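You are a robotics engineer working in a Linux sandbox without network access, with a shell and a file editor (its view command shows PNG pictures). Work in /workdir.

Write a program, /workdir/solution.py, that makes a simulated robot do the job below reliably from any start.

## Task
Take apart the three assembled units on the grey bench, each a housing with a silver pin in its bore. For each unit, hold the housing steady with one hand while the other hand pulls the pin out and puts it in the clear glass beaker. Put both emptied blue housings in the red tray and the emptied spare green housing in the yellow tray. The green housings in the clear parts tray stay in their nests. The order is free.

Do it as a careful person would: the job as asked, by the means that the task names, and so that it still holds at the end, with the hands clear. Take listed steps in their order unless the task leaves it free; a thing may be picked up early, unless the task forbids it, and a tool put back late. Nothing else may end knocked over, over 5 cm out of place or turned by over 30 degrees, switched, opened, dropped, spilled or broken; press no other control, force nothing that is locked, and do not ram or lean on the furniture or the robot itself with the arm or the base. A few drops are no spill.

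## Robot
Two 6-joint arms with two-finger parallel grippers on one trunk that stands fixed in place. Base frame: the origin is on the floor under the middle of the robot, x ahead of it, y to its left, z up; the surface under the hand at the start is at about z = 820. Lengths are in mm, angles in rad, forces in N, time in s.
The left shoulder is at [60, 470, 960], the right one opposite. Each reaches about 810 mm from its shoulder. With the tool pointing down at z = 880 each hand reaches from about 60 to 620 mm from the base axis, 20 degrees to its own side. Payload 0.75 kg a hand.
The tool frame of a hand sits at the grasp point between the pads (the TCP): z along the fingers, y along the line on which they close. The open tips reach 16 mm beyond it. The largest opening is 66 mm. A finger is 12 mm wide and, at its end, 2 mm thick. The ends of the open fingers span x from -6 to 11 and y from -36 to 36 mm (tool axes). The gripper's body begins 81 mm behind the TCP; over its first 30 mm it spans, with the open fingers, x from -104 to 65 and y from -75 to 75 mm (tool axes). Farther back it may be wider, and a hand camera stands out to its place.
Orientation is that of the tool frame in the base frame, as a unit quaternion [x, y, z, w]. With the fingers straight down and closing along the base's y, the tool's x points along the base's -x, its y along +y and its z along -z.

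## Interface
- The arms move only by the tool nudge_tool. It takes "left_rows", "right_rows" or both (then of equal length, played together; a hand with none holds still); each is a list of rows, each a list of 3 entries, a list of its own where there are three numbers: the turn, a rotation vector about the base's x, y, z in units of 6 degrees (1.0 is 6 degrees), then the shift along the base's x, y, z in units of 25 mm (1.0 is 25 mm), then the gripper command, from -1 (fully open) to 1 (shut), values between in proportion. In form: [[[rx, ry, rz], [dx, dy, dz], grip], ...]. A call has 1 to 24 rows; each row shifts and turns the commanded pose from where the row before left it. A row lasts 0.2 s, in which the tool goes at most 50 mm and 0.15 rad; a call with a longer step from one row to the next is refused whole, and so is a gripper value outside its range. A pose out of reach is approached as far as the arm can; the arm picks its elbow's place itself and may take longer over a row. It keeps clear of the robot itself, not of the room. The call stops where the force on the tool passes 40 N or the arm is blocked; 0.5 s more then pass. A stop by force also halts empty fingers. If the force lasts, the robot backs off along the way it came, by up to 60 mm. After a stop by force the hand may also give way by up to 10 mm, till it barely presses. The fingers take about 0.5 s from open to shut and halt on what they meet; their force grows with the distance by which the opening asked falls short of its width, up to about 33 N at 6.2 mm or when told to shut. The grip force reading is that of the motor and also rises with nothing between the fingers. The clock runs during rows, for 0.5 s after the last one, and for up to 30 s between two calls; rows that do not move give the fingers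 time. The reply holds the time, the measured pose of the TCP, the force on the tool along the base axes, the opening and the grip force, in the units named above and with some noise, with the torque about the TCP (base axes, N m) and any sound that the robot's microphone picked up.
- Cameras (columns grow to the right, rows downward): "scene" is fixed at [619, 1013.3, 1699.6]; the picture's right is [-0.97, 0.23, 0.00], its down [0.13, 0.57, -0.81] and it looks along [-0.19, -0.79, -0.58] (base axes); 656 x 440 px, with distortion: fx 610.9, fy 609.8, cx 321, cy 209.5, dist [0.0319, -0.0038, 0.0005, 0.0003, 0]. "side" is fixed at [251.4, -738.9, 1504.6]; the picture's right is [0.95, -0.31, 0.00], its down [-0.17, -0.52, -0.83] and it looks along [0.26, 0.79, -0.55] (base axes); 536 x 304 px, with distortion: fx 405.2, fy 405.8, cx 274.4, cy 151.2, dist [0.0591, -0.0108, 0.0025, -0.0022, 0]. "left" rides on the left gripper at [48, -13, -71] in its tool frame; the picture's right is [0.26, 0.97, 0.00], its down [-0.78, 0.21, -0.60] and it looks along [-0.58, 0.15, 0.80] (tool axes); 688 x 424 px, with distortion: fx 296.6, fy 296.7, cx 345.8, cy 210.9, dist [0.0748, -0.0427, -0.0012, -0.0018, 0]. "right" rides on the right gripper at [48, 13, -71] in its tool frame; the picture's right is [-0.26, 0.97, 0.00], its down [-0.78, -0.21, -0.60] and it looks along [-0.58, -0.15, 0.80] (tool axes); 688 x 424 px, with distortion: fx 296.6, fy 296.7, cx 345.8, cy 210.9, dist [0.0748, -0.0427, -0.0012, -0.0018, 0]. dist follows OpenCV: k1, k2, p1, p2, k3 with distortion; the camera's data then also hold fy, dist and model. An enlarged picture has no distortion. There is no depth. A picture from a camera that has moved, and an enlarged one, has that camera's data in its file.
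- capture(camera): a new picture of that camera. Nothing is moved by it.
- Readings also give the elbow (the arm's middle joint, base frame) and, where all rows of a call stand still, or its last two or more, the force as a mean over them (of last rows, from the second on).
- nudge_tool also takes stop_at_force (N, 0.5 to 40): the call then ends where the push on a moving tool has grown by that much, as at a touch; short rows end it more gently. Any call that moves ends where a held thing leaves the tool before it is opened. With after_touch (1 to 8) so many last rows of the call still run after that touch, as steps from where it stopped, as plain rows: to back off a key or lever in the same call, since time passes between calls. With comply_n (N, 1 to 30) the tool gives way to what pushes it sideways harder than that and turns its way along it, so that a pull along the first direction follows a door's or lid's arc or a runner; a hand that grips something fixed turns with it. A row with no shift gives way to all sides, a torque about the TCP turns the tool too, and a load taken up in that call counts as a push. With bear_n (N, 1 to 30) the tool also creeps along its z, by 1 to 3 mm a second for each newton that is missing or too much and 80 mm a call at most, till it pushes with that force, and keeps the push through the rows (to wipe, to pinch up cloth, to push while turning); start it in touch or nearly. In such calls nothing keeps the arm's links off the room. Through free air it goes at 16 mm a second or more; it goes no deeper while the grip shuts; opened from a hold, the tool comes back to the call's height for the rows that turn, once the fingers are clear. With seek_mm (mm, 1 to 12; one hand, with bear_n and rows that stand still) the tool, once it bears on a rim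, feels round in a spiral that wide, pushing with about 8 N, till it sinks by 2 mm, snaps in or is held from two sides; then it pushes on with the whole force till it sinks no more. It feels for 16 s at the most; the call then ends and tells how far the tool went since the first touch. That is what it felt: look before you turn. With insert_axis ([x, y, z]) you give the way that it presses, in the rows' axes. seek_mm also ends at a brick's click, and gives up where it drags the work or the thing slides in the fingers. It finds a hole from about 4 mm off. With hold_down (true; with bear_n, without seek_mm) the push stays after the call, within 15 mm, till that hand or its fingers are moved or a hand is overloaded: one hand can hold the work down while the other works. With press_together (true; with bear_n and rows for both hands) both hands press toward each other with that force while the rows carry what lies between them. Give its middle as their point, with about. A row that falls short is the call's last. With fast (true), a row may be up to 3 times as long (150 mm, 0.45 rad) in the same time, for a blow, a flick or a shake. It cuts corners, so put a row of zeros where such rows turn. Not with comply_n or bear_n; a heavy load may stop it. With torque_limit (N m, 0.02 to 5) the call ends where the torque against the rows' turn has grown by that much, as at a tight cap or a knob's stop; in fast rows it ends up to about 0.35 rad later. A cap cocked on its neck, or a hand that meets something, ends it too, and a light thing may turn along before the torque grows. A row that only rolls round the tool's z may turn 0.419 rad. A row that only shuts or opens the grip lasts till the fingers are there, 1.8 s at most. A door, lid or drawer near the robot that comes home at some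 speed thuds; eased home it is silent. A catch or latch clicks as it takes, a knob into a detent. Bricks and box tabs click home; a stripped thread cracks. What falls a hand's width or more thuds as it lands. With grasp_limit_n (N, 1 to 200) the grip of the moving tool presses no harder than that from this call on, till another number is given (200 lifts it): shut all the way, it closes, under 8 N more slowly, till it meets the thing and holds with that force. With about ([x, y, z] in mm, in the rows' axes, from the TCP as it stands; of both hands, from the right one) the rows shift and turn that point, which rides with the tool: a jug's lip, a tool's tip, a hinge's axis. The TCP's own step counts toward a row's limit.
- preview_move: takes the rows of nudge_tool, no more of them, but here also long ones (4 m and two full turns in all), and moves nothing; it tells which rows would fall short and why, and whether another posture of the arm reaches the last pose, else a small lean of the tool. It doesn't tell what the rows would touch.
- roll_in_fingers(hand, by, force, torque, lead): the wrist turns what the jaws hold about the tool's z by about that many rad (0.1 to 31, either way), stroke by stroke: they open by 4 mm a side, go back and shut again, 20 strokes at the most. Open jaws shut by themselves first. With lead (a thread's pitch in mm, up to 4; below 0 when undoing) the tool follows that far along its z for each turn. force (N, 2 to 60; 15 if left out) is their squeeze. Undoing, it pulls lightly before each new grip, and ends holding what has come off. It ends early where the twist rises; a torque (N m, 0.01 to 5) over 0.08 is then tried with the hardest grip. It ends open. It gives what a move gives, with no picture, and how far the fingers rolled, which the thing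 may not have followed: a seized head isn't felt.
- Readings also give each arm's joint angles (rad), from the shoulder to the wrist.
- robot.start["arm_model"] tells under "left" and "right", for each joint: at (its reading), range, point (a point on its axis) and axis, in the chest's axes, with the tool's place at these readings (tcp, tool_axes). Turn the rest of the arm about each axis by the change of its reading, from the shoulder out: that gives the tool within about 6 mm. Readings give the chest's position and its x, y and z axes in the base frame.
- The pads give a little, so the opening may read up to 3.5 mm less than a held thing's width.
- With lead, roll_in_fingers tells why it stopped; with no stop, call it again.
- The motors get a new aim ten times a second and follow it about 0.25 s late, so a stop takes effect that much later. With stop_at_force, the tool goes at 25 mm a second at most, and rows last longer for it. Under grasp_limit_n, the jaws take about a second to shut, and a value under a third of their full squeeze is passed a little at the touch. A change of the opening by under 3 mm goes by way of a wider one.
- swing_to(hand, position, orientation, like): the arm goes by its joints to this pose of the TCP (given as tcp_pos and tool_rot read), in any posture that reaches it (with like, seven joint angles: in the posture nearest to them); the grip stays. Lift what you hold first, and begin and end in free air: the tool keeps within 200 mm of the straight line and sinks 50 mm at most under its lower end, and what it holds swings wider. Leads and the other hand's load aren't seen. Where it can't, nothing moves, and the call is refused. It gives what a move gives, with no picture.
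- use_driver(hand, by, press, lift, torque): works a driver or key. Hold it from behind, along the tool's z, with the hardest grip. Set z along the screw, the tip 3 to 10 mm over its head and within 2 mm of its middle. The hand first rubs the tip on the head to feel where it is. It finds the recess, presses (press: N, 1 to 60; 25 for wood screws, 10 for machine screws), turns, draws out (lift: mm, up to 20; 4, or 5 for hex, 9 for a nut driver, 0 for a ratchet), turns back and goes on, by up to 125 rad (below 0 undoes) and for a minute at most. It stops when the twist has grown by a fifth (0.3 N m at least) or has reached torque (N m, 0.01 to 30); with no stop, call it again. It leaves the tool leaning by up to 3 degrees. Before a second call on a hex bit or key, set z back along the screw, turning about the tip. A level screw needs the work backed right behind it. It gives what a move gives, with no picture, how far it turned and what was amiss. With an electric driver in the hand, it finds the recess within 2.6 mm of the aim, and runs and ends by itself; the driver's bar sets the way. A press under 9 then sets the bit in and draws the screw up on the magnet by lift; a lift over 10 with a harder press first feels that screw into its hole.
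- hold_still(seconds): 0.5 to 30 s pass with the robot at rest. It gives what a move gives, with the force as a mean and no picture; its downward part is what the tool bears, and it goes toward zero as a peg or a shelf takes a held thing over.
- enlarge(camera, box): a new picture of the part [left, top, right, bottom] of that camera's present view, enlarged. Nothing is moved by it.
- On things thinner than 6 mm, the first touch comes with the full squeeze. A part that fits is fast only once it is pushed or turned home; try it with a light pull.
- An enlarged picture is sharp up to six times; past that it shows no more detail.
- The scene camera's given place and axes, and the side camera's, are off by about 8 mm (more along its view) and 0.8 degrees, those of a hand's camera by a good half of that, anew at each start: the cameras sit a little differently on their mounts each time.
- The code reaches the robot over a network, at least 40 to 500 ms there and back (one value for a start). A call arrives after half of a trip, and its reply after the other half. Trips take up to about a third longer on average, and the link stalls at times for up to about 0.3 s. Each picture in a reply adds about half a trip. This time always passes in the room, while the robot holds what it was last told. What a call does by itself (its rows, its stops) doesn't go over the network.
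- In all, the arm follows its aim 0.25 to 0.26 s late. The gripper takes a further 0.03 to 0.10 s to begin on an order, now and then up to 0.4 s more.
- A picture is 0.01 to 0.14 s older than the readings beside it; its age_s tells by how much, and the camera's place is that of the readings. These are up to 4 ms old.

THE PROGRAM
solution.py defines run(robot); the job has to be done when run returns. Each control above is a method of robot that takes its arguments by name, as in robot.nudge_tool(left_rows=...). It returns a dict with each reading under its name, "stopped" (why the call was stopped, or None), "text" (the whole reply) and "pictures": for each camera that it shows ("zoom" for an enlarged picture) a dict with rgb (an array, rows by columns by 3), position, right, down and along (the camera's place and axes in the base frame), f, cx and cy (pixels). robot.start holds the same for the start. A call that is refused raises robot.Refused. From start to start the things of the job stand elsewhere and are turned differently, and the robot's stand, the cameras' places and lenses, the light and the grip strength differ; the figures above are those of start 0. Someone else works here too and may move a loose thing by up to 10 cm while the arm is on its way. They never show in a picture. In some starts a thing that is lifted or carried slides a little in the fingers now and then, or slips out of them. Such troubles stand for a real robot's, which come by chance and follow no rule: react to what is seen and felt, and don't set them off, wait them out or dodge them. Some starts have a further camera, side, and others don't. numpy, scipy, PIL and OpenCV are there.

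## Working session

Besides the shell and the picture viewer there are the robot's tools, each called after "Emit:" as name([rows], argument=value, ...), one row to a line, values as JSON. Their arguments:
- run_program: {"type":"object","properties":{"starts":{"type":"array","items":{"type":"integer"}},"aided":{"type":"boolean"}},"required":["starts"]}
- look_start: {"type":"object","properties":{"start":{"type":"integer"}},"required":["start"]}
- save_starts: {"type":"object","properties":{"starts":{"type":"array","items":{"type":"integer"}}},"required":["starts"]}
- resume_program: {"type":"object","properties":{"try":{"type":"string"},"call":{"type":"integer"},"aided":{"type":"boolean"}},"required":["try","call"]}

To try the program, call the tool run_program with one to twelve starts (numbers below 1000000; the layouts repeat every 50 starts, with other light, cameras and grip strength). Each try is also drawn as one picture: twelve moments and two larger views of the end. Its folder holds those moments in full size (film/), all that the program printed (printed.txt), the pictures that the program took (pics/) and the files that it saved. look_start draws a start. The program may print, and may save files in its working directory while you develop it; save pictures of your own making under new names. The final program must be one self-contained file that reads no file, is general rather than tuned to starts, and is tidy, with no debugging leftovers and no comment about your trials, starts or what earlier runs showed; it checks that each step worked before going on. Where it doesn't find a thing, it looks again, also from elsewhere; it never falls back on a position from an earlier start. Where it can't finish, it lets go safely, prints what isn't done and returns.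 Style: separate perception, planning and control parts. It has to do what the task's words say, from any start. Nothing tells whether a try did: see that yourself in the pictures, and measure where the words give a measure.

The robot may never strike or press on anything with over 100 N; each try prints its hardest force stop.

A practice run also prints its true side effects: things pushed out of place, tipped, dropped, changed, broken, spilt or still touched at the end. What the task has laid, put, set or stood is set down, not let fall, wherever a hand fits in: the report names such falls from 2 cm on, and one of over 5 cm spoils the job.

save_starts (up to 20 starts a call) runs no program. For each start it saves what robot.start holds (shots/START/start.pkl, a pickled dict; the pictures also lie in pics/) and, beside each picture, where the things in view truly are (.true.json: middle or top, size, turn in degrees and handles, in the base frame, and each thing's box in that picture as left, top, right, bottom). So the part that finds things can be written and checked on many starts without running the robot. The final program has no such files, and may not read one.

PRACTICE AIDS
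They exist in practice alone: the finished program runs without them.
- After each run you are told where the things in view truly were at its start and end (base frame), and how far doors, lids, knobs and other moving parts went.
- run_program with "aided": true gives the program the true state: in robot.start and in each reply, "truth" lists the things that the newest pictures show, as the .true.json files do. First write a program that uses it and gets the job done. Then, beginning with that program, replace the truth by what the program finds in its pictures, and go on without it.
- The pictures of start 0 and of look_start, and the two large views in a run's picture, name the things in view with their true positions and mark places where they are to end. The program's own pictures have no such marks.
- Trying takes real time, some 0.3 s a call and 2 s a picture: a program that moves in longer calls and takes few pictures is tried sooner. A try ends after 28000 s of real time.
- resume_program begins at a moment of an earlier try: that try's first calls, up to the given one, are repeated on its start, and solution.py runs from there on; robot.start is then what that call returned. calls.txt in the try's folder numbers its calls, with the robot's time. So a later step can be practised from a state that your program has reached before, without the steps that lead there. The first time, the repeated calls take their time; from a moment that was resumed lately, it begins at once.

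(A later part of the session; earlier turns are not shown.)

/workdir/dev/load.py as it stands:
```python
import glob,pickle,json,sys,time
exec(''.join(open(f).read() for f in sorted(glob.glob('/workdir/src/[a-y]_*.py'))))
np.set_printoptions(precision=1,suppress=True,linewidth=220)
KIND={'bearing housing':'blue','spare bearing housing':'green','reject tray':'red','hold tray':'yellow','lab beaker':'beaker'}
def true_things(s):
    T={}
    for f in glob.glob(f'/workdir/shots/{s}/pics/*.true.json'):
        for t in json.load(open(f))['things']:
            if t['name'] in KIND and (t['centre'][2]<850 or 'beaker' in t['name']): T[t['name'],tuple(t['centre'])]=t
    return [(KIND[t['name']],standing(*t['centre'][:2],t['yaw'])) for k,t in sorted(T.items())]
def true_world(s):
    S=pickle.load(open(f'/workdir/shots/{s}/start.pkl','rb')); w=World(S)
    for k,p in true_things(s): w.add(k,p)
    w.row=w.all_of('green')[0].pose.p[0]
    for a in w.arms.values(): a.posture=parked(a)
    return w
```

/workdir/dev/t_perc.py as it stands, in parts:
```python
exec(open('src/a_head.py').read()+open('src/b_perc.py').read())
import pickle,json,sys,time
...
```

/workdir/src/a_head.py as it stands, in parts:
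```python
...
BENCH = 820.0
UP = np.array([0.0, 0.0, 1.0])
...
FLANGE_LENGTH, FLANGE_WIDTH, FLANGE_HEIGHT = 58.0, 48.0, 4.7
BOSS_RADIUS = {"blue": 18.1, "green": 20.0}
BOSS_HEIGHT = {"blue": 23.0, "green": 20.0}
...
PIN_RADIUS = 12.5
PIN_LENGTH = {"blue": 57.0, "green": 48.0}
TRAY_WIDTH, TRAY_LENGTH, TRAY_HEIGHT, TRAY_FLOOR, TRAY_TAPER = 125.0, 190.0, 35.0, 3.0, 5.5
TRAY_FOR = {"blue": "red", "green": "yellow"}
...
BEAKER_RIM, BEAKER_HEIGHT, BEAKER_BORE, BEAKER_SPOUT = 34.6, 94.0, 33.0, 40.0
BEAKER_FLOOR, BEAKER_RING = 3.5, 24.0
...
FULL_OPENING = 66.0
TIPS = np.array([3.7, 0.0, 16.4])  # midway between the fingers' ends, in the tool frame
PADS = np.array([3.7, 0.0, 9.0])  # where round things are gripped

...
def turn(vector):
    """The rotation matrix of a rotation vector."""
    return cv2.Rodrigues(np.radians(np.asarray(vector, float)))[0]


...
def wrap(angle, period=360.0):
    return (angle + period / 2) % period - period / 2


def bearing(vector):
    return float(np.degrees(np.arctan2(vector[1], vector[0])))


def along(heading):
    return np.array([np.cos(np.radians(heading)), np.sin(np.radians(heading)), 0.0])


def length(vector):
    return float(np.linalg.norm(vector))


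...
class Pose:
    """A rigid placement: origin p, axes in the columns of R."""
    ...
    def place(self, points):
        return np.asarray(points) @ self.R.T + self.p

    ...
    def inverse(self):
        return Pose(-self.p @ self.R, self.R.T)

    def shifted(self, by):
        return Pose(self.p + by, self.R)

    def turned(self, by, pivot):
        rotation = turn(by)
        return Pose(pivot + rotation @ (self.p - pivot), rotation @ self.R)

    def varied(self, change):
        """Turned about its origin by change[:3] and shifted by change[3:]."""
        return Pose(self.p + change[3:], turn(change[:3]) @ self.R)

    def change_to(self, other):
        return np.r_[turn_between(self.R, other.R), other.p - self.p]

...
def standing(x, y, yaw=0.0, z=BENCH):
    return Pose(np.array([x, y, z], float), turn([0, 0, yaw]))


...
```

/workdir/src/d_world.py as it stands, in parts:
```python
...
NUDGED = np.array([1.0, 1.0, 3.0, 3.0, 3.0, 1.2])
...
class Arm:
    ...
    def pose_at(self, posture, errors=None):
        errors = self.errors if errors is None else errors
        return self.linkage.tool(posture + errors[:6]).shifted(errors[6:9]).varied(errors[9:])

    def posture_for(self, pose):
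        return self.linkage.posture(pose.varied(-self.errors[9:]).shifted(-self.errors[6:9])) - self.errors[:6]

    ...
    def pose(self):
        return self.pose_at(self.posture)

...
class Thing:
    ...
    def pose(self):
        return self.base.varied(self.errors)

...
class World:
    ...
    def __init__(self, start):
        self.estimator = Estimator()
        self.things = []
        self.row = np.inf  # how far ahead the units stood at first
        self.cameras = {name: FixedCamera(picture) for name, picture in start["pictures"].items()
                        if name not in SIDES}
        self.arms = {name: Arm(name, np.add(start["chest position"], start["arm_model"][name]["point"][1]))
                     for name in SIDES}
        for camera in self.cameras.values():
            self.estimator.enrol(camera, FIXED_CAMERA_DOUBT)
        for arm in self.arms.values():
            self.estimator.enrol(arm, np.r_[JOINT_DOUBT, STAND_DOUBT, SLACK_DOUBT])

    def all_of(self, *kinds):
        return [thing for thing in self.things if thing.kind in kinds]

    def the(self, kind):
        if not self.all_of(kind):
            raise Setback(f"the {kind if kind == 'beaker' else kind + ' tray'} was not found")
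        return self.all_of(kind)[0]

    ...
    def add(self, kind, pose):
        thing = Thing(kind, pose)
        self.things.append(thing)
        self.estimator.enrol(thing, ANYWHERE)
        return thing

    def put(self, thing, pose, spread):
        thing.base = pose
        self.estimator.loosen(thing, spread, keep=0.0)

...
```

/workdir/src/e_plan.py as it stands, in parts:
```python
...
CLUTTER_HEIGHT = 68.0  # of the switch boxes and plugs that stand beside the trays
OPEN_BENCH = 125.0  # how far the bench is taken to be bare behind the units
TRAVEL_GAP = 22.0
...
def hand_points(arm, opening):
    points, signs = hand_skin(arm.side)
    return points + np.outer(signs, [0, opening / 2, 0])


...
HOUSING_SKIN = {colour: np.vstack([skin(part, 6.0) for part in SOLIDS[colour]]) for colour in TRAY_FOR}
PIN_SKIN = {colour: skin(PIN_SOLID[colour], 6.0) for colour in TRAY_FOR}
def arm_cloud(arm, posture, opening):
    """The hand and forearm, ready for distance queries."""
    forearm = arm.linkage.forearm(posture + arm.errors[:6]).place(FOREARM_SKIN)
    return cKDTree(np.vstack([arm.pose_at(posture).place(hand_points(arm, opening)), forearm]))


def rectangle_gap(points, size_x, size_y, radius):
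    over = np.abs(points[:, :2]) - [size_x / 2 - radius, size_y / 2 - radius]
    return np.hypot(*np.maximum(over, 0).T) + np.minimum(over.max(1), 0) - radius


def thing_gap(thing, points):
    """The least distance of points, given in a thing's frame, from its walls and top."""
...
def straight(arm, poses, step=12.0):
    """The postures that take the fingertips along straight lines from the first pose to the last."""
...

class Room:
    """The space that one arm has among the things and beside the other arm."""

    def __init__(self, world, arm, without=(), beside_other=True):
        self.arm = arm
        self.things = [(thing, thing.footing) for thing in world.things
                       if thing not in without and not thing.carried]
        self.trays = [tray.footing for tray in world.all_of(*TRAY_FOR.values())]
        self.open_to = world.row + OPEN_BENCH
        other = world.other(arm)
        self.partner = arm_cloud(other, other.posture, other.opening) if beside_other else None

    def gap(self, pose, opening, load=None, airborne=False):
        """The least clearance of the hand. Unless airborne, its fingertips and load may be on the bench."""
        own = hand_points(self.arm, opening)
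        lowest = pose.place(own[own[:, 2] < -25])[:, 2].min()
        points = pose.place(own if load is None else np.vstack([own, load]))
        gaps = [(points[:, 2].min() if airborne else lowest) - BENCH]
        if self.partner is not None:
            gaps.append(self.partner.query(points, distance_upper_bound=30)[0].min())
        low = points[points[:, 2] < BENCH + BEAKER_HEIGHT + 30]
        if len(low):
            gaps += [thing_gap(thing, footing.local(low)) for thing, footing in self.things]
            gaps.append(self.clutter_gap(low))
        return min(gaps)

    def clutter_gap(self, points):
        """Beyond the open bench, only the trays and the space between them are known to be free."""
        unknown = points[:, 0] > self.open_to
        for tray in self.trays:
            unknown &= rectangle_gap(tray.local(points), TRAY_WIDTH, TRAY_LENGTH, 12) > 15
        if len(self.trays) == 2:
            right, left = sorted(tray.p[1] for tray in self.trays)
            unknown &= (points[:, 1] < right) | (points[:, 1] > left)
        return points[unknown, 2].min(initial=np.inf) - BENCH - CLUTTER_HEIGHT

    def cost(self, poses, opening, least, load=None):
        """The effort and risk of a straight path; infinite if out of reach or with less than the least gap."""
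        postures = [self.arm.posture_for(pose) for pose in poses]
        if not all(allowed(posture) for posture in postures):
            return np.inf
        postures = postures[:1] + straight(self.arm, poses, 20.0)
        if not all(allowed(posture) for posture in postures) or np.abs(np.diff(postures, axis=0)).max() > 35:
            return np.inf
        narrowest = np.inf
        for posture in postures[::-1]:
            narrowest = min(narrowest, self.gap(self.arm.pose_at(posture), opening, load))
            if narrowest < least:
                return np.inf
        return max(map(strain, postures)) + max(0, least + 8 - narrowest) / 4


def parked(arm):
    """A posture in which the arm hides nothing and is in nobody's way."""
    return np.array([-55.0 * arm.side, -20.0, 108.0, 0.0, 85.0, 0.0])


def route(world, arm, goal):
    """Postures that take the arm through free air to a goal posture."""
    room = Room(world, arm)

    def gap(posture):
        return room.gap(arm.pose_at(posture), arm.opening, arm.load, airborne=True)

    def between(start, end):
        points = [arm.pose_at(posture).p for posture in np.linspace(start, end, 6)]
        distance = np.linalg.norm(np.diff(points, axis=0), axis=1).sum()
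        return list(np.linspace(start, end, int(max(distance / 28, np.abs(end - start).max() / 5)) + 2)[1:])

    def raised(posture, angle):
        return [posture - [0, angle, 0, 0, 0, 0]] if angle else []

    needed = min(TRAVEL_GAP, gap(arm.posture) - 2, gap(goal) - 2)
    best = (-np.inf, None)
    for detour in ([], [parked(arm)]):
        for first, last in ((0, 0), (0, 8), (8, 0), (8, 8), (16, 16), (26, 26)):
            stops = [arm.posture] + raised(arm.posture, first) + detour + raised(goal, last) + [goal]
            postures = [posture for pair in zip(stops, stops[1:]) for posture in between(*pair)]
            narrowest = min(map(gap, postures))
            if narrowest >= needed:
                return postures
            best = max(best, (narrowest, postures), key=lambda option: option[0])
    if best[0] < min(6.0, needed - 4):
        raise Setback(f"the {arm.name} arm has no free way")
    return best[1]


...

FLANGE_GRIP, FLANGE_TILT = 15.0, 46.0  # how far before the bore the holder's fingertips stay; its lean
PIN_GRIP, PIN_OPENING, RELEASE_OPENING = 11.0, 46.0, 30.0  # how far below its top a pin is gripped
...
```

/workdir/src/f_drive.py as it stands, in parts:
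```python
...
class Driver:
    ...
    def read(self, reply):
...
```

```bash
cd /workdir; kill -- -$(cat /tmp/bash_jobs.1000/75d9a14ddc8e/pid); python3 - <<'EOF'
s=open('src/e_plan.py').read()
a=s.index('class Room:'); b=s.index('def parked(arm):')
s=s[:a]+'''class Room:
    """The space that one arm has among the things and, if asked, beside the other arm."""

    def __init__(self, world, arm, without=(), beside_other=False):
        self.arm, self.row = arm, world.row
        self.things = [(thing, thing.footing) for thing in world.things
                       if thing not in without and not thing.carried]
        self.trays = [tray.footing for tray in world.all_of(*TRAY_FOR.values())]
        other = world.other(arm)
        self.partner = arm_cloud(other, other.posture, other.opening) if beside_other else None

    def gap(self, pose, opening, load=None, airborne=False):
        """The hand's clearance, up to 30. Unless airborne, its fingertips and load may be on the bench."""
        own = hand_points(self.arm, opening)
        points = pose.place(own if load is None else np.vstack([own, load]))
        heights = points[:, 2] if airborne else points[:len(own)][own[:, 2] < -25, 2]
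        gaps = [30.0, heights.min() - BENCH]
        if self.partner is not None:
            gaps.append(self.partner.query(points, distance_upper_bound=30)[0].min())
        low = points[points[:, 2] < BENCH + BEAKER_HEIGHT + 30]
        for thing, footing in self.things:
            local = footing.local(low)
            close = (np.abs(local) < np.add(EXTENT[thing.kind], 30)).all(1)
            if close.any():
                gaps.append(thing_gap(thing, local[close]))
        return min(min(gaps), self.clutter_gap(low))

    def clutter_gap(self, points):
        """Away from the units and outside the trays, the bench is not known to be bare."""
        ahead, aside = (points[:, :2] - self.row).T
        points = points[(ahead > BARE_AHEAD) & (np.abs(aside) > BARE_ASIDE)]
        for tray in self.trays if len(points) else ():
            points = points[rectangle_gap(tray.local(points), TRAY_WIDTH, TRAY_LENGTH, 12) > 15]
        return points[:, 2].min(initial=np.inf) - BENCH - CLUTTER_HEIGHT

    def effort(self, poses):
        """The arm's strain in these poses; infinite if one of them is out of reach."""
        postures = [self.arm.posture_for(pose) for pose in poses]
        return max(map(strain, postures)) if all(map(allowed, postures)) else np.inf

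    def cost(self, poses, opening, least, load=None):
        """The strain and risk of a straight path; infinite if out of reach or with less than the least gap."""
        if self.effort(poses) == np.inf or self.gap(poses[-1], opening, load) < least:
            return np.inf
        postures = [self.arm.posture_for(poses[0])] + straight(self.arm, poses, 20.0)
        if not all(map(allowed, postures)) or np.abs(np.diff(postures, axis=0)).max() > 35:
            return np.inf
        narrowest = np.inf
        for posture in postures[::-1]:
            narrowest = min(narrowest, self.gap(self.arm.pose_at(posture), opening, load))
            if narrowest < least:
                return np.inf
        return max(map(strain, postures)) + max(0, least + 8 - narrowest) / 4


'''+s[b:]
s=s.replace("room = Room(world, arm)\n\n    def gap","room = Room(world, arm, beside_other=True)\n\n    def gap")
s=s.replace("OPEN_BENCH = 125.0  # how far the bench is taken to be bare behind the units","BARE_AHEAD, BARE_ASIDE = 125.0, 255.0  # how far from the units' middle the bench is free of them\nEXTENT = {\"blue\": (29, 24, 57), \"green\": (29, 24, 48), \"beaker\": (40, 40, 95),\n          \"red\": (63, 95, 35), \"yellow\": (63, 95, 35)}")
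a=s.index('FLANGE_GRIP, FLANGE_TILT')
s=s[:a]+'''FLANGE_GRIP, FLANGE_TILT = 15.5, 46.0  # how far before the bore the holder's fingertips stay; its lean
PIN_GRIP = 9.0  # how far below its top a pin is gripped
PIN_TILTS = (42, 47, 52, 57, 62)  # a steeper hand would meet the holder
PIN_OPENING, BOSS_OPENING, RELEASE_OPENING = 46.0, 58.0, 29.5
PULL = 14.0  # how far a pin's foot is lifted above the bore
SPOTS = [17.0 * along(heading) for heading in (0, 120, -120)]  # where the pins stand in the beaker


@dataclass(eq=False)
class Reach:
    """An arm's way to a thing: tool poses in the frame of the thing's footing. The hand looks from the
    first stop, works at the last, and leaves by way of the exits."""
    arm: Arm
    stops: list
    opening: float
    cost: float
    exits: tuple = ()


def cheapest(options, work_out):
    """The cheapest result of work_out(*details) over (bound, *details); no result costs less than its bound."""
    best = None
    for bound, *details in sorted(options, key=lambda option: option[0]):
        if bound == np.inf or (best and bound > best.cost - 0.15):
            break
        result = work_out(*details)
        if result and result.cost < (best.cost if best else np.inf):
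            best = result
    return best


def hand_pose(point, heading, tilt, at=PADS):
    """The tool with its point `at` on a world point and its fingers leaning toward a heading."""
    axes = turn([0, 0, heading]) @ turn([0, 180 - tilt, 0])
    return Pose(point - axes @ at, axes)


def holding_upright(grip, point, heading):
    """The tool that faces a heading and has what it holds at `grip` upright on a point."""
    held = grip.inverse()
    return standing(*point[:2], heading + 90 - bearing(held.R[:, 1]), point[2]) @ held


def headings(arm, point, widest, step):
    """Headings round the one straight away from the shoulder."""
    return bearing(point - arm.linkage.shoulder) + np.arange(-widest, widest + 1, step)


def approach(room, footing, grasp, opening, extra=0.0, least=6.0):
    """A reach that ends in a grasp pose and starts where the hand's camera shows the thing."""
    ahead = grasp.R[:, 2]
    near = grasp.shifted(12 * UP - 22 * ahead)
    cost = room.cost([near, grasp], opening, least)
    for lean, back, up in ((16, 70, 25), (16, 40, 65), (6, 85, 20), (6, 20, 80)) if cost < np.inf else ():
        hover = grasp.turned(lean * grasp.R[:, 1], grasp.place(TIPS)).shifted(up * UP - back * ahead)
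        if room.cost([hover, near], opening, least + 3) < np.inf:
            return Reach(room.arm, [footing.inverse() @ pose for pose in (hover, near, grasp)], opening, cost + extra)
    return None


def plan_hold(world, arm, unit, footing):
    """The way to pinch one end of the flange, which leaves the pin free for the other hand."""
    room = Room(world, arm, [unit])
    options = []
    for end, skew in itertools.product((0, 180), (0, -7, 7, -13, 13)):
        heading = footing.yaw + end
        if abs(wrap(heading + 90 * arm.side)) < 75:
            tips = footing.p - FLANGE_GRIP * along(heading) + FLANGE_HEIGHT * UP
            grasp = hand_pose(tips, heading + skew, FLANGE_TILT, TIPS)
            options.append((room.effort([grasp]) + (skew / 10) ** 2, grasp, (skew / 10) ** 2))
    return cheapest(options, lambda grasp, extra: approach(room, footing, grasp, FULL_OPENING, extra))


def plan_pull(world, arm, unit, footing, hold, tilt_costs):
    """The way to grip the pin near its top and lift it clear of the bore, beside the holder."""
    room = Room(world, arm, [unit])
    holder = arm_cloud(hold.arm, hold.arm.posture_for(footing @ hold.stops[-1]), FLANGE_WIDTH)
    hand = hand_points(arm, PIN_OPENING)
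    point = footing.p + (PIN_LENGTH[unit.kind] - PIN_GRIP) * UP

    def crowding(poses):
        gap = min(holder.query(pose.place(hand), distance_upper_bound=21)[0].min() for pose in poses)
        return max(0, 20 - gap) / 3 if gap > 11 else np.inf

    def work_out(grasp, exits, tilt):
        leaving = room.cost([grasp] + exits, 2 * PIN_RADIUS, 6.0, grasp.local(footing.place(PIN_SKIN[unit.kind])))
        reach = approach(room, footing, grasp, PIN_OPENING) if leaving < np.inf else None
        if reach:
            reach.cost = (max(reach.cost, leaving) + tilt_costs[tilt]
                          + crowding([footing @ pose for pose in reach.stops] + exits))
            reach.exits = [footing.inverse() @ pose for pose in exits]
        return reach

    options = []
    for tilt, heading in itertools.product(tilt_costs, headings(arm, point, 48, 12)):
        grasp = hand_pose(point, heading, tilt)
        lifted = grasp.shifted((BOSS_HEIGHT[unit.kind] + PULL) * UP)
        exits = [lifted, lifted.shifted(35 * UP - 30 * along(heading))]
        effort = room.effort([grasp] + exits)
        if effort < np.inf:
            options.append((effort + tilt_costs[tilt] + crowding([grasp]), grasp, exits, tilt))
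    return cheapest(options, work_out)


def plan_drop(world, arm, colour, grip, spots, beside_other=False):
    """The way that lowers a pin, held at `grip` in the tool frame, deepest into the beaker."""
    beaker = world.the("beaker")
    centre = standing(*beaker.pose.p[:2])
    room = Room(world, arm, [beaker], beside_other)
    pin = grip.place(PIN_SKIN[colour])
    fingers = hand_points(arm, RELEASE_OPENING)
    fingers = fingers[fingers[:, 2] > -60]

    def leaning(pose, lean):
        return pose.turned(-lean * pose.R[:, 1], pose.place(PADS))

    def work_out(spot, heading, foot, lean, extra):
        above, inside, down = (holding_upright(grip, centre.p + share * spot + height * UP, heading) for
                               share, height in ((0.3, BEAKER_HEIGHT + 13), (0.7, max(foot + 8, 68)), (1, foot)))
        above = leaning(above, lean)
        stops = [above.shifted(8 * UP - 60 * along(heading)), above, leaning(inside, lean / 3), down]
        cost = room.cost(stops, RELEASE_OPENING, 10.0, pin) + extra
        return Reach(arm, [centre.inverse() @ pose for pose in stops], RELEASE_OPENING, cost)

    options = []
    for spot, heading in itertools.product(spots, headings(arm, centre.p, 48, 12)):
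        standing_there = holding_upright(grip, centre.p + spot, heading)
        if room.effort([standing_there.shifted(60 * UP)]) == np.inf:
            continue
        points, foot = centre.local(standing_there.place(fingers)), 80.0
        while foot > BEAKER_FLOOR + 2 and thing_gap(beaker, points + (foot - 2) * UP) > 2.0:
            foot -= 2
        for lean in (0, 6, 12):
            effort = room.effort([leaning(standing_there.shifted((BEAKER_HEIGHT + 13) * UP - 0.7 * spot), lean)])
            extra = foot / 5 + lean / 8
            options.append((effort + extra, spot, heading, foot, lean, extra))
    return cheapest(options, work_out)


def boss_grasps(arm, housing, tilts):
    point = housing.footing.p + (FLANGE_HEIGHT + 10) * UP
    return [(hand_pose(point, heading, tilt), tilt) for tilt in tilts for heading in headings(arm, point, 60, 20)]


@dataclass(eq=False)
class Parting:
    """How a unit is taken apart; if there is a slide, it first takes the unit to the footing."""
    unit: Thing
    footing: Pose
    hold: Reach
    pull: Reach
    cost: float
    slide: Reach = None


class PartingPlanner:
    """Chooses the next unit, which hand holds it and which pulls, and where to slide it if need be."""

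    def __init__(self, world, spots_for):
        self.world = world
        self.units = [unit for unit in world.all_of(*TRAY_FOR) if unit.with_pin]
        self.tilt_costs = {}
        for colour, arm in itertools.product({unit.kind for unit in self.units}, world.arms.values()):
            drops = {tilt: plan_drop(world, arm, colour,
                                     hand_pose((PIN_LENGTH[colour] - PIN_GRIP) * UP, 0, tilt).inverse(),
                                     spots_for(colour)) for tilt in PIN_TILTS}
            self.tilt_costs[colour, arm] = {tilt: drop.cost for tilt, drop in drops.items() if drop}

    def next(self):
        in_place = [(0, unit, unit.footing) for unit in self.units]
        return cheapest(in_place, self.at) or self.after_slide()

    def at(self, unit, footing):
        def with_puller(puller):
            hold = plan_hold(self.world, self.world.other(puller), unit, footing)
            pull = hold and plan_pull(self.world, puller, unit, footing, hold, self.tilt_costs[unit.kind, puller])
            return pull and Parting(unit, footing, hold, pull, hold.cost + pull.cost)

        return cheapest([(min(self.tilt_costs[unit.kind, arm].values(), default=np.inf), arm)
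                         for arm in self.world.arms.values()], with_puller)

    def after_slide(self):
        def work_out(unit, goal, effort):
            parting = self.at(unit, goal) if self.free_to_slide(unit, goal) else None
            if parting:
                parting.slide, parting.cost = self.slide_grip(unit, goal), parting.cost + effort
            return parting if parting and parting.slide else None

        options = []
        for unit in self.units:
            start, square = unit.footing, wrap(90 - unit.footing.yaw, 180)
            least = min(min(self.tilt_costs[unit.kind, arm].values(), default=np.inf) for arm in self.world.arms.values())
            for dx, dy, twist in itertools.product((0, -22, -44, 30), (0, -35, 35, -70, 70, -120, 120, -180, 180),
                                                   (square, square - 25, square + 25)):
                effort = length([dx, dy, twist]) / 40
                if start.p[0] + dx > self.world.row[0] - 50:
                    goal = standing(start.p[0] + dx, start.p[1] + dy, start.yaw + twist)
                    options.append((least + 2.5 + effort, unit, goal, effort))
        return cheapest(options, work_out)

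    def free_to_slide(self, unit, goal):
        change = unit.footing.change_to(goal)
        points = np.vstack([unit.footing.varied(share * change).place(HOUSING_SKIN[unit.kind][::3])
                            for share in np.linspace(0.2, 1, 9)])
        return all(thing_gap(thing, thing.footing.local(points)) > 10
                   for thing in self.world.things if thing is not unit)

    def slide_grip(self, unit, goal):
        start = unit.footing

        def work_out(room, grasp):
            reach = approach(room, start, grasp, BOSS_OPENING)
            if reach:
                reach.cost += room.cost([grasp] + [goal @ pose for pose in reach.stops[::-1]], BOSS_OPENING, 6.0)
            return reach

        rooms = [Room(self.world, arm, [unit]) for arm in self.world.arms.values()]
        return cheapest([(room.effort([grasp]) + room.effort([goal @ start.inverse() @ grasp]), room, grasp)
                         for room in rooms for grasp, _ in boss_grasps(room.arm, unit, (15, 30))], work_out)


def plan_set_down(world, arm, housing, grip):
    """The way that sets a housing, held at `grip` in the tool frame, on the floor of its tray."""
    tray = world.the(TRAY_FOR[housing.kind])
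    footing = tray.footing
    room = Room(world, arm, [housing])
    load, opening = grip.place(HOUSING_SKIN[housing.kind]), 2 * BOSS_RADIUS[housing.kind] + 12
    more_to_come = any(not lies_in(other, tray) for other in world.all_of(housing.kind) if other is not housing)

    def work_out(stops):
        return Reach(arm, [footing.inverse() @ pose for pose in stops], opening, room.cost(stops, opening, 5.0, load))

    options = []
    for x, y in itertools.product((0, -14, 14), (-46, 46) if more_to_come else (0, -25, 25, -48, 48)):
        spot = footing.place([x, y, TRAY_FLOOR])
        for heading in headings(arm, spot, 60, 20):
            down = holding_upright(grip, spot, heading)
            stops = [down.shifted((TRAY_HEIGHT + 35) * UP - 25 * along(heading)), down.shifted((TRAY_HEIGHT + 12) * UP), down]
            options.append((room.effort(stops), stops))
    return cheapest(options, work_out)


def plan_pick_up(world, housing):
    """The grip on an empty housing's boss from which its tray can be reached best."""
    tray = world.the(TRAY_FOR[housing.kind])
    for arm in sorted(world.arms.values(), key=lambda arm: length(tray.pose.p - arm.linkage.shoulder)):
        room = Room(world, arm, [housing])

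        @functools.lru_cache(maxsize=None)
        def placing_cost(tilt):
            placing = plan_set_down(world, arm, housing, hand_pose((FLANGE_HEIGHT + 10) * UP, 0, tilt).inverse())
            return placing.cost if placing else np.inf

        def work_out(grasp):
            pick = approach(room, housing.footing, grasp, BOSS_OPENING)
            placing = pick and plan_set_down(world, arm, housing, pick.stops[-1].inverse())
            return placing and Reach(arm, pick.stops, pick.opening, pick.cost + placing.cost)

        best = cheapest([(room.effort([grasp]) + placing_cost(tilt) + 0.3, grasp)
                         for grasp, tilt in boss_grasps(arm, housing, (12, 22, 31, 39))], work_out)
        if best:
            return best
    return None


def lies_in(housing, tray):
    return rectangle_gap(tray.footing.local([housing.pose.p]), TRAY_WIDTH, TRAY_LENGTH, 12)[0] < -15


'''
open('src/e_plan.py','w').write(s)
s=open('src/d_world.py').read()
s=s.replace("self.row = np.inf  # how far ahead the units stood at first","self.row = np.array([np.inf, 0.0])  # the middle of the units as they stood at first")
open('src/d_world.py','w').write(s)
s=open('src/a_head.py').read()
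s=s.replace("PADS = np.array([3.7, 0.0, 9.0])","PADS = np.array([3.7, 0.0, 11.0])")
open('src/a_head.py','w').write(s)
s=open('dev/load.py').read()
s=s.replace("w.row=w.all_of('green')[0].pose.p[0]","w.row=np.mean([u.pose.p[:2] for u in w.all_of('green','blue')],0)")
open('dev/load.py','w').write(s)
EOF
cat > dev/t_plan.py <<'EOF'
exec(open('/workdir/dev/load.py').read())
def desc(r,f): 
    g=f@r.stops[-1]; z=g.R[:,2]; return f'{r.arm.name[0].upper()} h{bearing(z):.0f} t{np.degrees(np.arccos(-z[2])):.0f} c{r.cost:.1f}'
for s in eval(sys.argv[1]):
    w=true_world(s); t0=time.time(); free=[0,1,2]; B=w.the('beaker').pose.p
    print(s,'beaker',B[:2],[int(length((B-a.linkage.shoulder)[:2])) for a in w.arms.values()],flush=True)
    sp=lambda c:[SPOTS[k] for k in ([k for k in free if (k==0)==(c=='green')] or free)]
    for it in range(3):
        pp=PartingPlanner(w,sp); P=pp.next()
        if not P: print('   STUCK',[(u.kind,u.pose.p[:2]) for u in pp.units],[(k[0],k[1].name,list(v)) for k,v in pp.tilt_costs.items()]); break
        u=P.unit; hold,pull=P.hold,P.pull
        if P.slide: print(f'   slide {u.kind} {u.pose.p[:2]} -> {P.footing.p[:2]} {P.footing.yaw:.0f} {desc(P.slide,u.footing)} {time.time()-t0:.0f}s'); w.put(u,P.footing,NUDGED)
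        f=u.footing
        hold.arm.posture=hold.arm.posture_for(f@hold.stops[-1]); hold.arm.opening=48; g=pull.stops[-1].inverse()
        d2=plan_drop(w,pull.arm,u.kind,g,sp(u.kind),True)
        d=plan_drop(w,pull.arm,u.kind,g,sp(u.kind),False); u.with_pin=False; hold.arm.posture=parked(hold.arm)
        ft=(d.stops[-1]@g).p; spot=min(free,key=lambda k:length(SPOTS[k]-ft)); free.remove(spot)
        line=f'   {u.kind:5s} {f.p[:2]} c{P.cost:.1f} hold {desc(hold,f)} | pull {desc(pull,f)} | drop {desc(d,standing(0,0))} spot {spot} foot {ft[2]:.0f} stay {d2 and round(d2.cost,1)} {time.time()-t0:.0f}s'
        pk=plan_pick_up(w,u)
        if not pk: print(line,' NO PICK'); w.things.remove(u); continue
        g=pk.stops[-1].inverse(); sd=plan_set_down(w,pk.arm,u,g); tf=w.the(TRAY_FOR[u.kind]).footing
        print(line,f'| pick {desc(pk,f)} set {desc(sd,tf)} {(sd.stops[-1]@g).p[:2]} {time.time()-t0:.0f}s',flush=True); w.put(u,tf@sd.stops[-1]@g,NUDGED)
EOF
export OMP_NUM_THREADS=1 OPENBLAS_NUM_THREADS=1
(timeout 500 python3 dev/t_plan.py "[4,8]+list(range(15,22))" > dev/p0.txt 2>&1 &  timeout 500 python3 dev/t_plan.py "range(22,30)" > dev/p1.txt 2>&1; wait); cat dev/p0.txt dev/p1.txt
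```

```text
4 beaker [529. -55.] [703, 626]
   green [410. 110.] c11.7 hold L h-90 t46 c0.4 | pull R h83 t42 c11.3 | drop R h6 t42 c9.8 spot 0 foot 48 stay 9.8 2s | pick L h-106 t31 c0.3 set L h-51 t31 c0.1 [-0. -0.] 3s
   blue  [410. -20.] c10.8 hold L h-90 t46 c0.3 | pull R h88 t42 c10.5 | drop R h90 t42 c10.2 spot 1 foot 50 stay 10.2 4s | pick R h32 t31 c1.9 set R h-1 t31 c1.8 [-14. -46.] 4s
   blue  [ 410. -150.] c12.0 hold L h-83 t46 c1.0 | pull R h90 t42 c11.0 | drop R h54 t42 c10.5 spot 2 foot 52 stay 11.4 5s | pick R h-18 t39 c1.7 set R h24 t39 c1.4 [-0. 25.] 6s
8 beaker [507.  22.] [632, 664]
   blue  [ 360. -100.] c10.9 hold R h90 t46 c0.4 | pull L h-86 t47 c10.5 | drop L h-93 t47 c10.2 spot 2 foot 50 stay 10.2 1s | pick R h-9 t39 c2.2 set R h-12 t39 c2.0 [  0. -46.] 2s
   blue  [360.  30.] c11.2 hold R h90 t46 c0.3 | pull L h-92 t42 c10.9 | drop L h-45 t42 c10.6 spot 1 foot 52 stay 10.6 3s | pick R h19 t39 c1.5 set R h14 t39 c1.2 [-0. 25.] 5s
   green [360. 160.] c11.7 hold R h90 t46 c0.2 | pull L h-94 t42 c11.4 | drop L h3 t42 c10.0 spot 0 foot 48 stay 12.7 5s | pick L h-46 t12 c0.0 set L h-30 t12 c0.0 [ 0. 25.] 7s
15 beaker [494. -53.] [679, 601]
   blue  [ 410. -200.] c14.0 hold R h90 t46 c0.3 | pull L h-62 t57 c13.6 | drop L h-86 t57 c10.7 spot 2 foot 52 stay 10.7 1s | pick R h18 t22 c0.2 set R h-12 t22 c0.1 [ 0. 46.] 2s
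   blue  [410. -70.] c13.1 hold R h90 t46 c0.3 | pull L h-57 t42 c12.7 | drop L h-50 t42 c10.4 spot 1 foot 52 stay 10.4 3s | pick R h-11 t39 c0.5 set R h-17 t39 c0.2 [  0. -25.] 4s
   slide green [410.  60.] -> [388.  95.] -90 L h-50 t15 c0.0 6s
   green [388.  95.] c12.7 hold L h-90 t46 c0.4 | pull R h84 t42 c11.3 | drop R h8 t42 c9.8 spot 0 foot 48 stay 9.8 6s | pick L h-49 t22 c0.0 set L h-38 t22 c0.0 [  0. -25.] 7s
16 beaker [624.  -8.] [739, 729]
   blue  [ 410. -150.] c13.7 hold R h90 t46 c0.3 | pull L h-85 t52 c13.3 | drop L h-40 t52 c11.9 spot 1 foot 54 stay 11.9 1s | pick R h-18 t31 c1.6 set R h29 t31 c1.4 [ 14. -46.] 2s
   blue  [410. -20.] c13.2 hold R h90 t46 c0.3 | pull L h-78 t57 c12.9 | drop L h-40 t57 c12.2 spot 2 foot 56 stay 12.2 2s | pick R h72 t31 c0.6 set R h23 t31 c0.5 [-0. 25.] 3s
   green [410. 110.] c14.4 hold R h90 t46 c0.2 | pull L h-94 t57 c14.1 | drop L h-28 t57 c13.0 spot 0 foot 60 stay 13.0 4s | pick L h-46 t12 c0.0 set L h-30 t12 c0.0 [ 0. -0.] 5s
17 beaker [584.   2.] [702, 704]
   blue  [ 360. -100.] c11.4 hold R h90 t46 c0.4 | pull L h-86 t47 c11.0 | drop L h-42 t47 c10.8 spot 1 foot 54 stay 10.8 1s | pick R h51 t12 c0.5 set R h32 t12 c0.5 [ 0. 46.] 3s
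   blue  [360.  30.] c12.0 hold R h90 t46 c0.3 | pull L h-92 t47 c11.7 | drop L h-42 t47 c11.3 spot 2 foot 56 stay 11.3 4s | pick R h59 t31 c0.6 set R h-12 t31 c0.6 [-14. -25.] 6s
   green [360. 160.] c13.0 hold L h-90 t46 c0.4 | pull R h89 t52 c12.6 | drop R h18 t52 c11.8 spot 0 foot 56 stay 11.8 7s | pick L h-46 t12 c0.0 set L h-27 t12 c0.0 [-0. -0.] 8s
18 beaker [635.  24.] [727, 757]
   blue  [ 360. -100.] c12.7 hold R h90 t46 c0.4 | pull L h-86 t47 c12.3 | drop L h-38 t47 c12.1 spot 1 foot 54 stay 12.1 1s | pick R h31 t12 c0.1 set R h52 t12 c0.0 [-0. 46.] 2s
   blue  [360.  30.] c12.6 hold R h90 t46 c0.3 | pull L h-80 t62 c12.2 | drop L h-62 t62 c11.6 spot 2 foot 56 stay 11.6 3s | pick R h59 t22 c0.1 set R h52 t22 c0.1 [ -0. -25.] 4s
   green [360. 160.] c13.6 hold R h90 t46 c0.2 | pull L h-94 t62 c13.4 | drop L h-14 t62 c12.3 spot 0 foot 58 stay 12.3 5s | pick L h-46 t12 c0.0 set L h-31 t12 c0.0 [-0. 25.] 6s
19 beaker [504. -19.] [660, 632]
   blue  [ 360. -150.] c11.5 hold R h90 t46 c0.9 | pull L h-88 t42 c10.6 | drop L h-48 t42 c10.4 spot 1 foot 52 stay 10.4 1s | pick R h47 t12 c0.3 set R h69 t12 c0.3 [  0. -46.] 3s
   blue  [360. -20.] c11.3 hold R h90 t46 c0.4 | pull L h-95 t47 c10.9 | drop L h-84 t47 c10.6 spot 2 foot 52 stay 10.6 4s | pick R h56 t12 c0.0 set R h-9 t12 c0.0 [-0. 25.] 6s
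   green [360. 110.] c11.6 hold L h-90 t46 c0.4 | pull R h87 t42 c11.3 | drop R h-3 t42 c10.0 spot 0 foot 48 stay 10.0 7s | pick L h-50 t12 c0.0 set L h-33 t12 c0.0 [  0. -25.] 8s
20 beaker [506.  35.] [622, 673]
   blue  [ 410. -100.] c10.7 hold R h90 t46 c0.4 | pull L h-94 t42 c10.4 | drop L h-92 t42 c10.2 spot 2 foot 50 stay 10.2 1s | pick R h107 t31 c0.5 set R h56 t31 c0.3 [-0. 46.] 2s
   blue  [410.  30.] c12.0 hold R h90 t46 c0.3 | pull L h-88 t42 c11.7 | drop L h-56 t42 c10.5 spot 1 foot 52 stay 10.5 4s | pick R h55 t31 c0.0 set R h29 t31 c0.0 [ -0. -25.] 5s
   green [410. 160.] c13.9 hold L h-90 t46 c0.3 | pull R h73 t47 c13.6 | drop R h13 t47 c11.1 spot 0 foot 52 stay 11.1 5s | pick L h-42 t22 c0.0 set L h-24 t22 c0.0 [-0.  0.] 7s
21 beaker [583.  58.] [665, 743]
   blue  [ 410. -100.] c10.9 hold R h90 t46 c0.4 | pull L h-94 t42 c10.6 | drop L h-38 t42 c10.4 spot 1 foot 52 stay 10.4 1s | pick R h47 t22 c1.5 set R h-14 t22 c1.5 [  0. -46.] 2s
   blue  [410.  30.] c11.7 hold R h90 t46 c0.3 | pull L h-87 t47 c11.3 | drop L h-74 t47 c11.0 spot 2 foot 54 stay 11.0 3s | pick R h75 t31 c0.9 set R h12 t31 c0.8 [ 0. 25.] 5s
   green [410. 160.] c11.9 hold R h90 t46 c0.6 | pull L h-90 t47 c11.3 | drop L h-2 t47 c10.3 spot 0 foot 50 stay 11.2 5s | pick L h-42 t12 c0.0 set L h-28 t12 c0.0 [-0. 25.] 7s
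22 beaker [625.  16.] [724, 745]
   blue  [ 460. -150.] c12.5 hold R h90 t46 c0.3 | pull L h-81 t62 c12.2 | drop L h-63 t62 c11.1 spot 1 foot 54 stay 11.1 1s | pick R h39 t22 c0.5 set R h45 t22 c0.5 [  0. -46.] 2s
   blue  [460. -20.] c12.5 hold R h90 t46 c0.3 | pull L h-87 t52 c12.2 | drop L h-39 t52 c11.7 spot 2 foot 56 stay 11.7 3s | pick R h-12 t39 c0.7 set R h25 t39 c0.4 [ 0. 25.] 4s
   green [460. 110.] c13.4 hold R h90 t46 c0.3 | pull L h-90 t62 c13.1 | drop L h-15 t62 c12.5 spot 0 foot 60 stay 13.9 4s | pick L h-62 t31 c2.1 set L h-25 t31 c1.9 [ -0. -25.] 5s
23 beaker [561. -48.] [720, 654]
   green [460.  60.] c12.9 hold L h-90 t46 c0.3 | pull R h65 t42 c12.6 | drop R h4 t42 c10.0 spot 0 foot 48 stay 10.0 1s | pick L h-26 t31 c2.0 set L h-11 t31 c1.9 [ 0. 48.] 2s
   blue  [460. -70.] c12.3 hold L h-83 t46 c1.7 | pull R h93 t42 c10.7 | drop R h40 t42 c10.4 spot 2 foot 52 stay 10.6 3s | pick R h45 t12 c0.5 set R h80 t12 c0.5 [  0. -46.] 5s
   slide blue [ 460. -200.] -> [ 438. -165.] -90 R h34 t15 c0.0 6s
   blue  [ 438. -165.] c13.1 hold R h90 t46 c0.3 | pull L h-83 t62 c11.7 | drop L h-70 t62 c11.1 spot 1 foot 54 stay 11.1 6s | pick R h39 t22 c0.1 set R h23 t22 c0.1 [14. 25.] 8s
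24 beaker [624. -12.] [741, 726]
   blue  [ 410. -150.] c15.0 hold R h83 t46 c0.9 | pull L h-85 t57 c14.1 | drop L h-29 t57 c11.5 spot 1 foot 54 stay 11.5 1s | pick R h42 t12 c0.3 set R h12 t12 c0.3 [-0. 46.] 3s
   blue  [410. -20.] c13.2 hold R h90 t46 c0.3 | pull L h-78 t57 c12.8 | drop L h-41 t57 c12.1 spot 2 foot 56 stay 12.1 4s | pick R h52 t22 c0.0 set R h27 t22 c0.0 [ -0. -25.] 5s
   green [410. 110.] c14.6 hold R h90 t46 c0.2 | pull L h-94 t57 c14.3 | drop L h-29 t57 c13.2 spot 0 foot 60 stay 13.2 6s | pick L h-46 t12 c0.0 set L h-32 t12 c0.0 [ -0. -25.] 7s
25 beaker [674. -68.] [816, 733]
   green [410.  60.] c14.8 hold L h-90 t46 c0.3 | pull R h81 t57 c14.4 | drop R h21 t57 c12.4 spot 0 foot 58 stay 12.4 1s | pick L h-50 t22 c0.1 set L h-17 t22 c0.1 [-0. 25.] 2s
   blue  [410. -70.] c12.7 hold L h-90 t46 c0.3 | pull R h85 t47 c12.4 | drop R h33 t47 c12.1 spot 2 foot 54 stay 12.1 3s | pick R h29 t12 c0.0 set R h25 t12 c0.0 [ 0. 46.] 4s
   blue  [ 410. -200.] c16.7 hold L h-77 t46 c3.5 | pull R h86 t57 c13.2 | drop R h45 t57 c11.8 spot 1 foot 56 stay 11.8 4s | pick R h18 t22 c0.1 set R h23 t22 c0.0 [ -0. -25.] 5s
26 beaker [621. -21.] [745, 718]
   blue  [ 410. -150.] c14.1 hold R h90 t46 c0.4 | pull L h-85 t52 c13.7 | drop L h-29 t52 c12.3 spot 1 foot 54 stay 12.3 1s | pick R h42 t12 c0.5 set R h29 t12 c0.5 [-0. 46.] 2s
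   blue  [410. -20.] c13.1 hold R h90 t46 c0.3 | pull L h-78 t57 c12.8 | drop L h-41 t57 c12.1 spot 2 foot 56 stay 12.1 3s | pick R h52 t22 c0.0 set R h27 t22 c0.0 [ -0. -25.] 5s
   green [410. 110.] c13.7 hold L h-90 t46 c0.4 | pull R h95 t52 c13.3 | drop R h27 t52 c12.1 spot 0 foot 58 stay 12.1 5s | pick L h-46 t22 c0.0 set L h-30 t22 c0.0 [-0.  0.] 6s
27 beaker [501.   9.] [637, 651]
   green [410. 110.] c13.9 hold L h-90 t46 c0.4 | pull R h59 t42 c13.6 | drop R h11 t42 c10.6 spot 0 foot 52 stay 10.6 1s | pick L h-106 t31 c1.6 set L h-27 t31 c1.4 [  0. -25.] 2s
   slide blue [ 410. -150.] -> [ 388. -150.] -90 R h42 t15 c0.0 3s
   blue  [ 388. -150.] c11.3 hold R h90 t46 c0.4 | pull L h-86 t47 c10.4 | drop L h-94 t47 c10.2 spot 2 foot 50 stay 10.2 3s | pick R h44 t12 c0.2 set R h44 t12 c0.2 [-0. 46.] 4s
   blue  [410. -20.] c13.0 hold R h90 t46 c0.3 | pull L h-78 t62 c12.7 | drop L h-94 t62 c11.2 spot 1 foot 54 stay 11.2 5s | pick R h52 t12 c0.0 set R h26 t12 c0.0 [  0. -25.] 6s
28 beaker [664. -80.] [816, 719]
   green [360.  60.] c15.4 hold L h-90 t46 c0.4 | pull R h84 t52 c15.0 | drop R h9 t52 c12.0 spot 0 foot 52 stay 12.0 1s | pick L h-114 t39 c0.6 set L h-13 t39 c0.4 [-0. 25.] 2s
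   blue  [360. -70.] c12.3 hold L h-90 t46 c0.3 | pull R h77 t57 c11.9 | drop R h57 t57 c11.1 spot 2 foot 54 stay 11.1 2s | pick R h53 t12 c0.4 set R h48 t12 c0.4 [  0. -46.] 5s
   blue  [ 360. -200.] c12.8 hold L h-83 t46 c0.8 | pull R h90 t62 c12.0 | drop R h57 t62 c11.5 spot 1 foot 56 stay 11.5 5s | pick R h42 t12 c0.2 set R h34 t12 c0.2 [ 0. 25.] 8s
29 beaker [611.  38.] [700, 749]
   blue  [ 410. -100.] c11.6 hold R h90 t46 c0.4 | pull L h-82 t52 c11.2 | drop L h-62 t52 c10.6 spot 1 foot 52 stay 10.6 1s | pick R h-13 t31 c1.2 set R h-32 t31 c1.0 [-0. 46.] 2s
   blue  [410.  30.] c11.8 hold R h90 t46 c0.3 | pull L h-87 t47 c11.5 | drop L h-38 t47 c11.2 spot 2 foot 56 stay 11.2 3s | pick R h-5 t39 c1.2 set R h72 t39 c1.0 [  0. -25.] 5s
   green [410. 160.] c13.0 hold R h90 t46 c0.6 | pull L h-90 t52 c12.4 | drop L h-14 t52 c11.5 spot 0 foot 56 stay 12.1 5s | pick L h-42 t22 c0.0 set L h-25 t22 c0.0 [  0. -25.] 6sbash: kill: (-2230) - No such process
```

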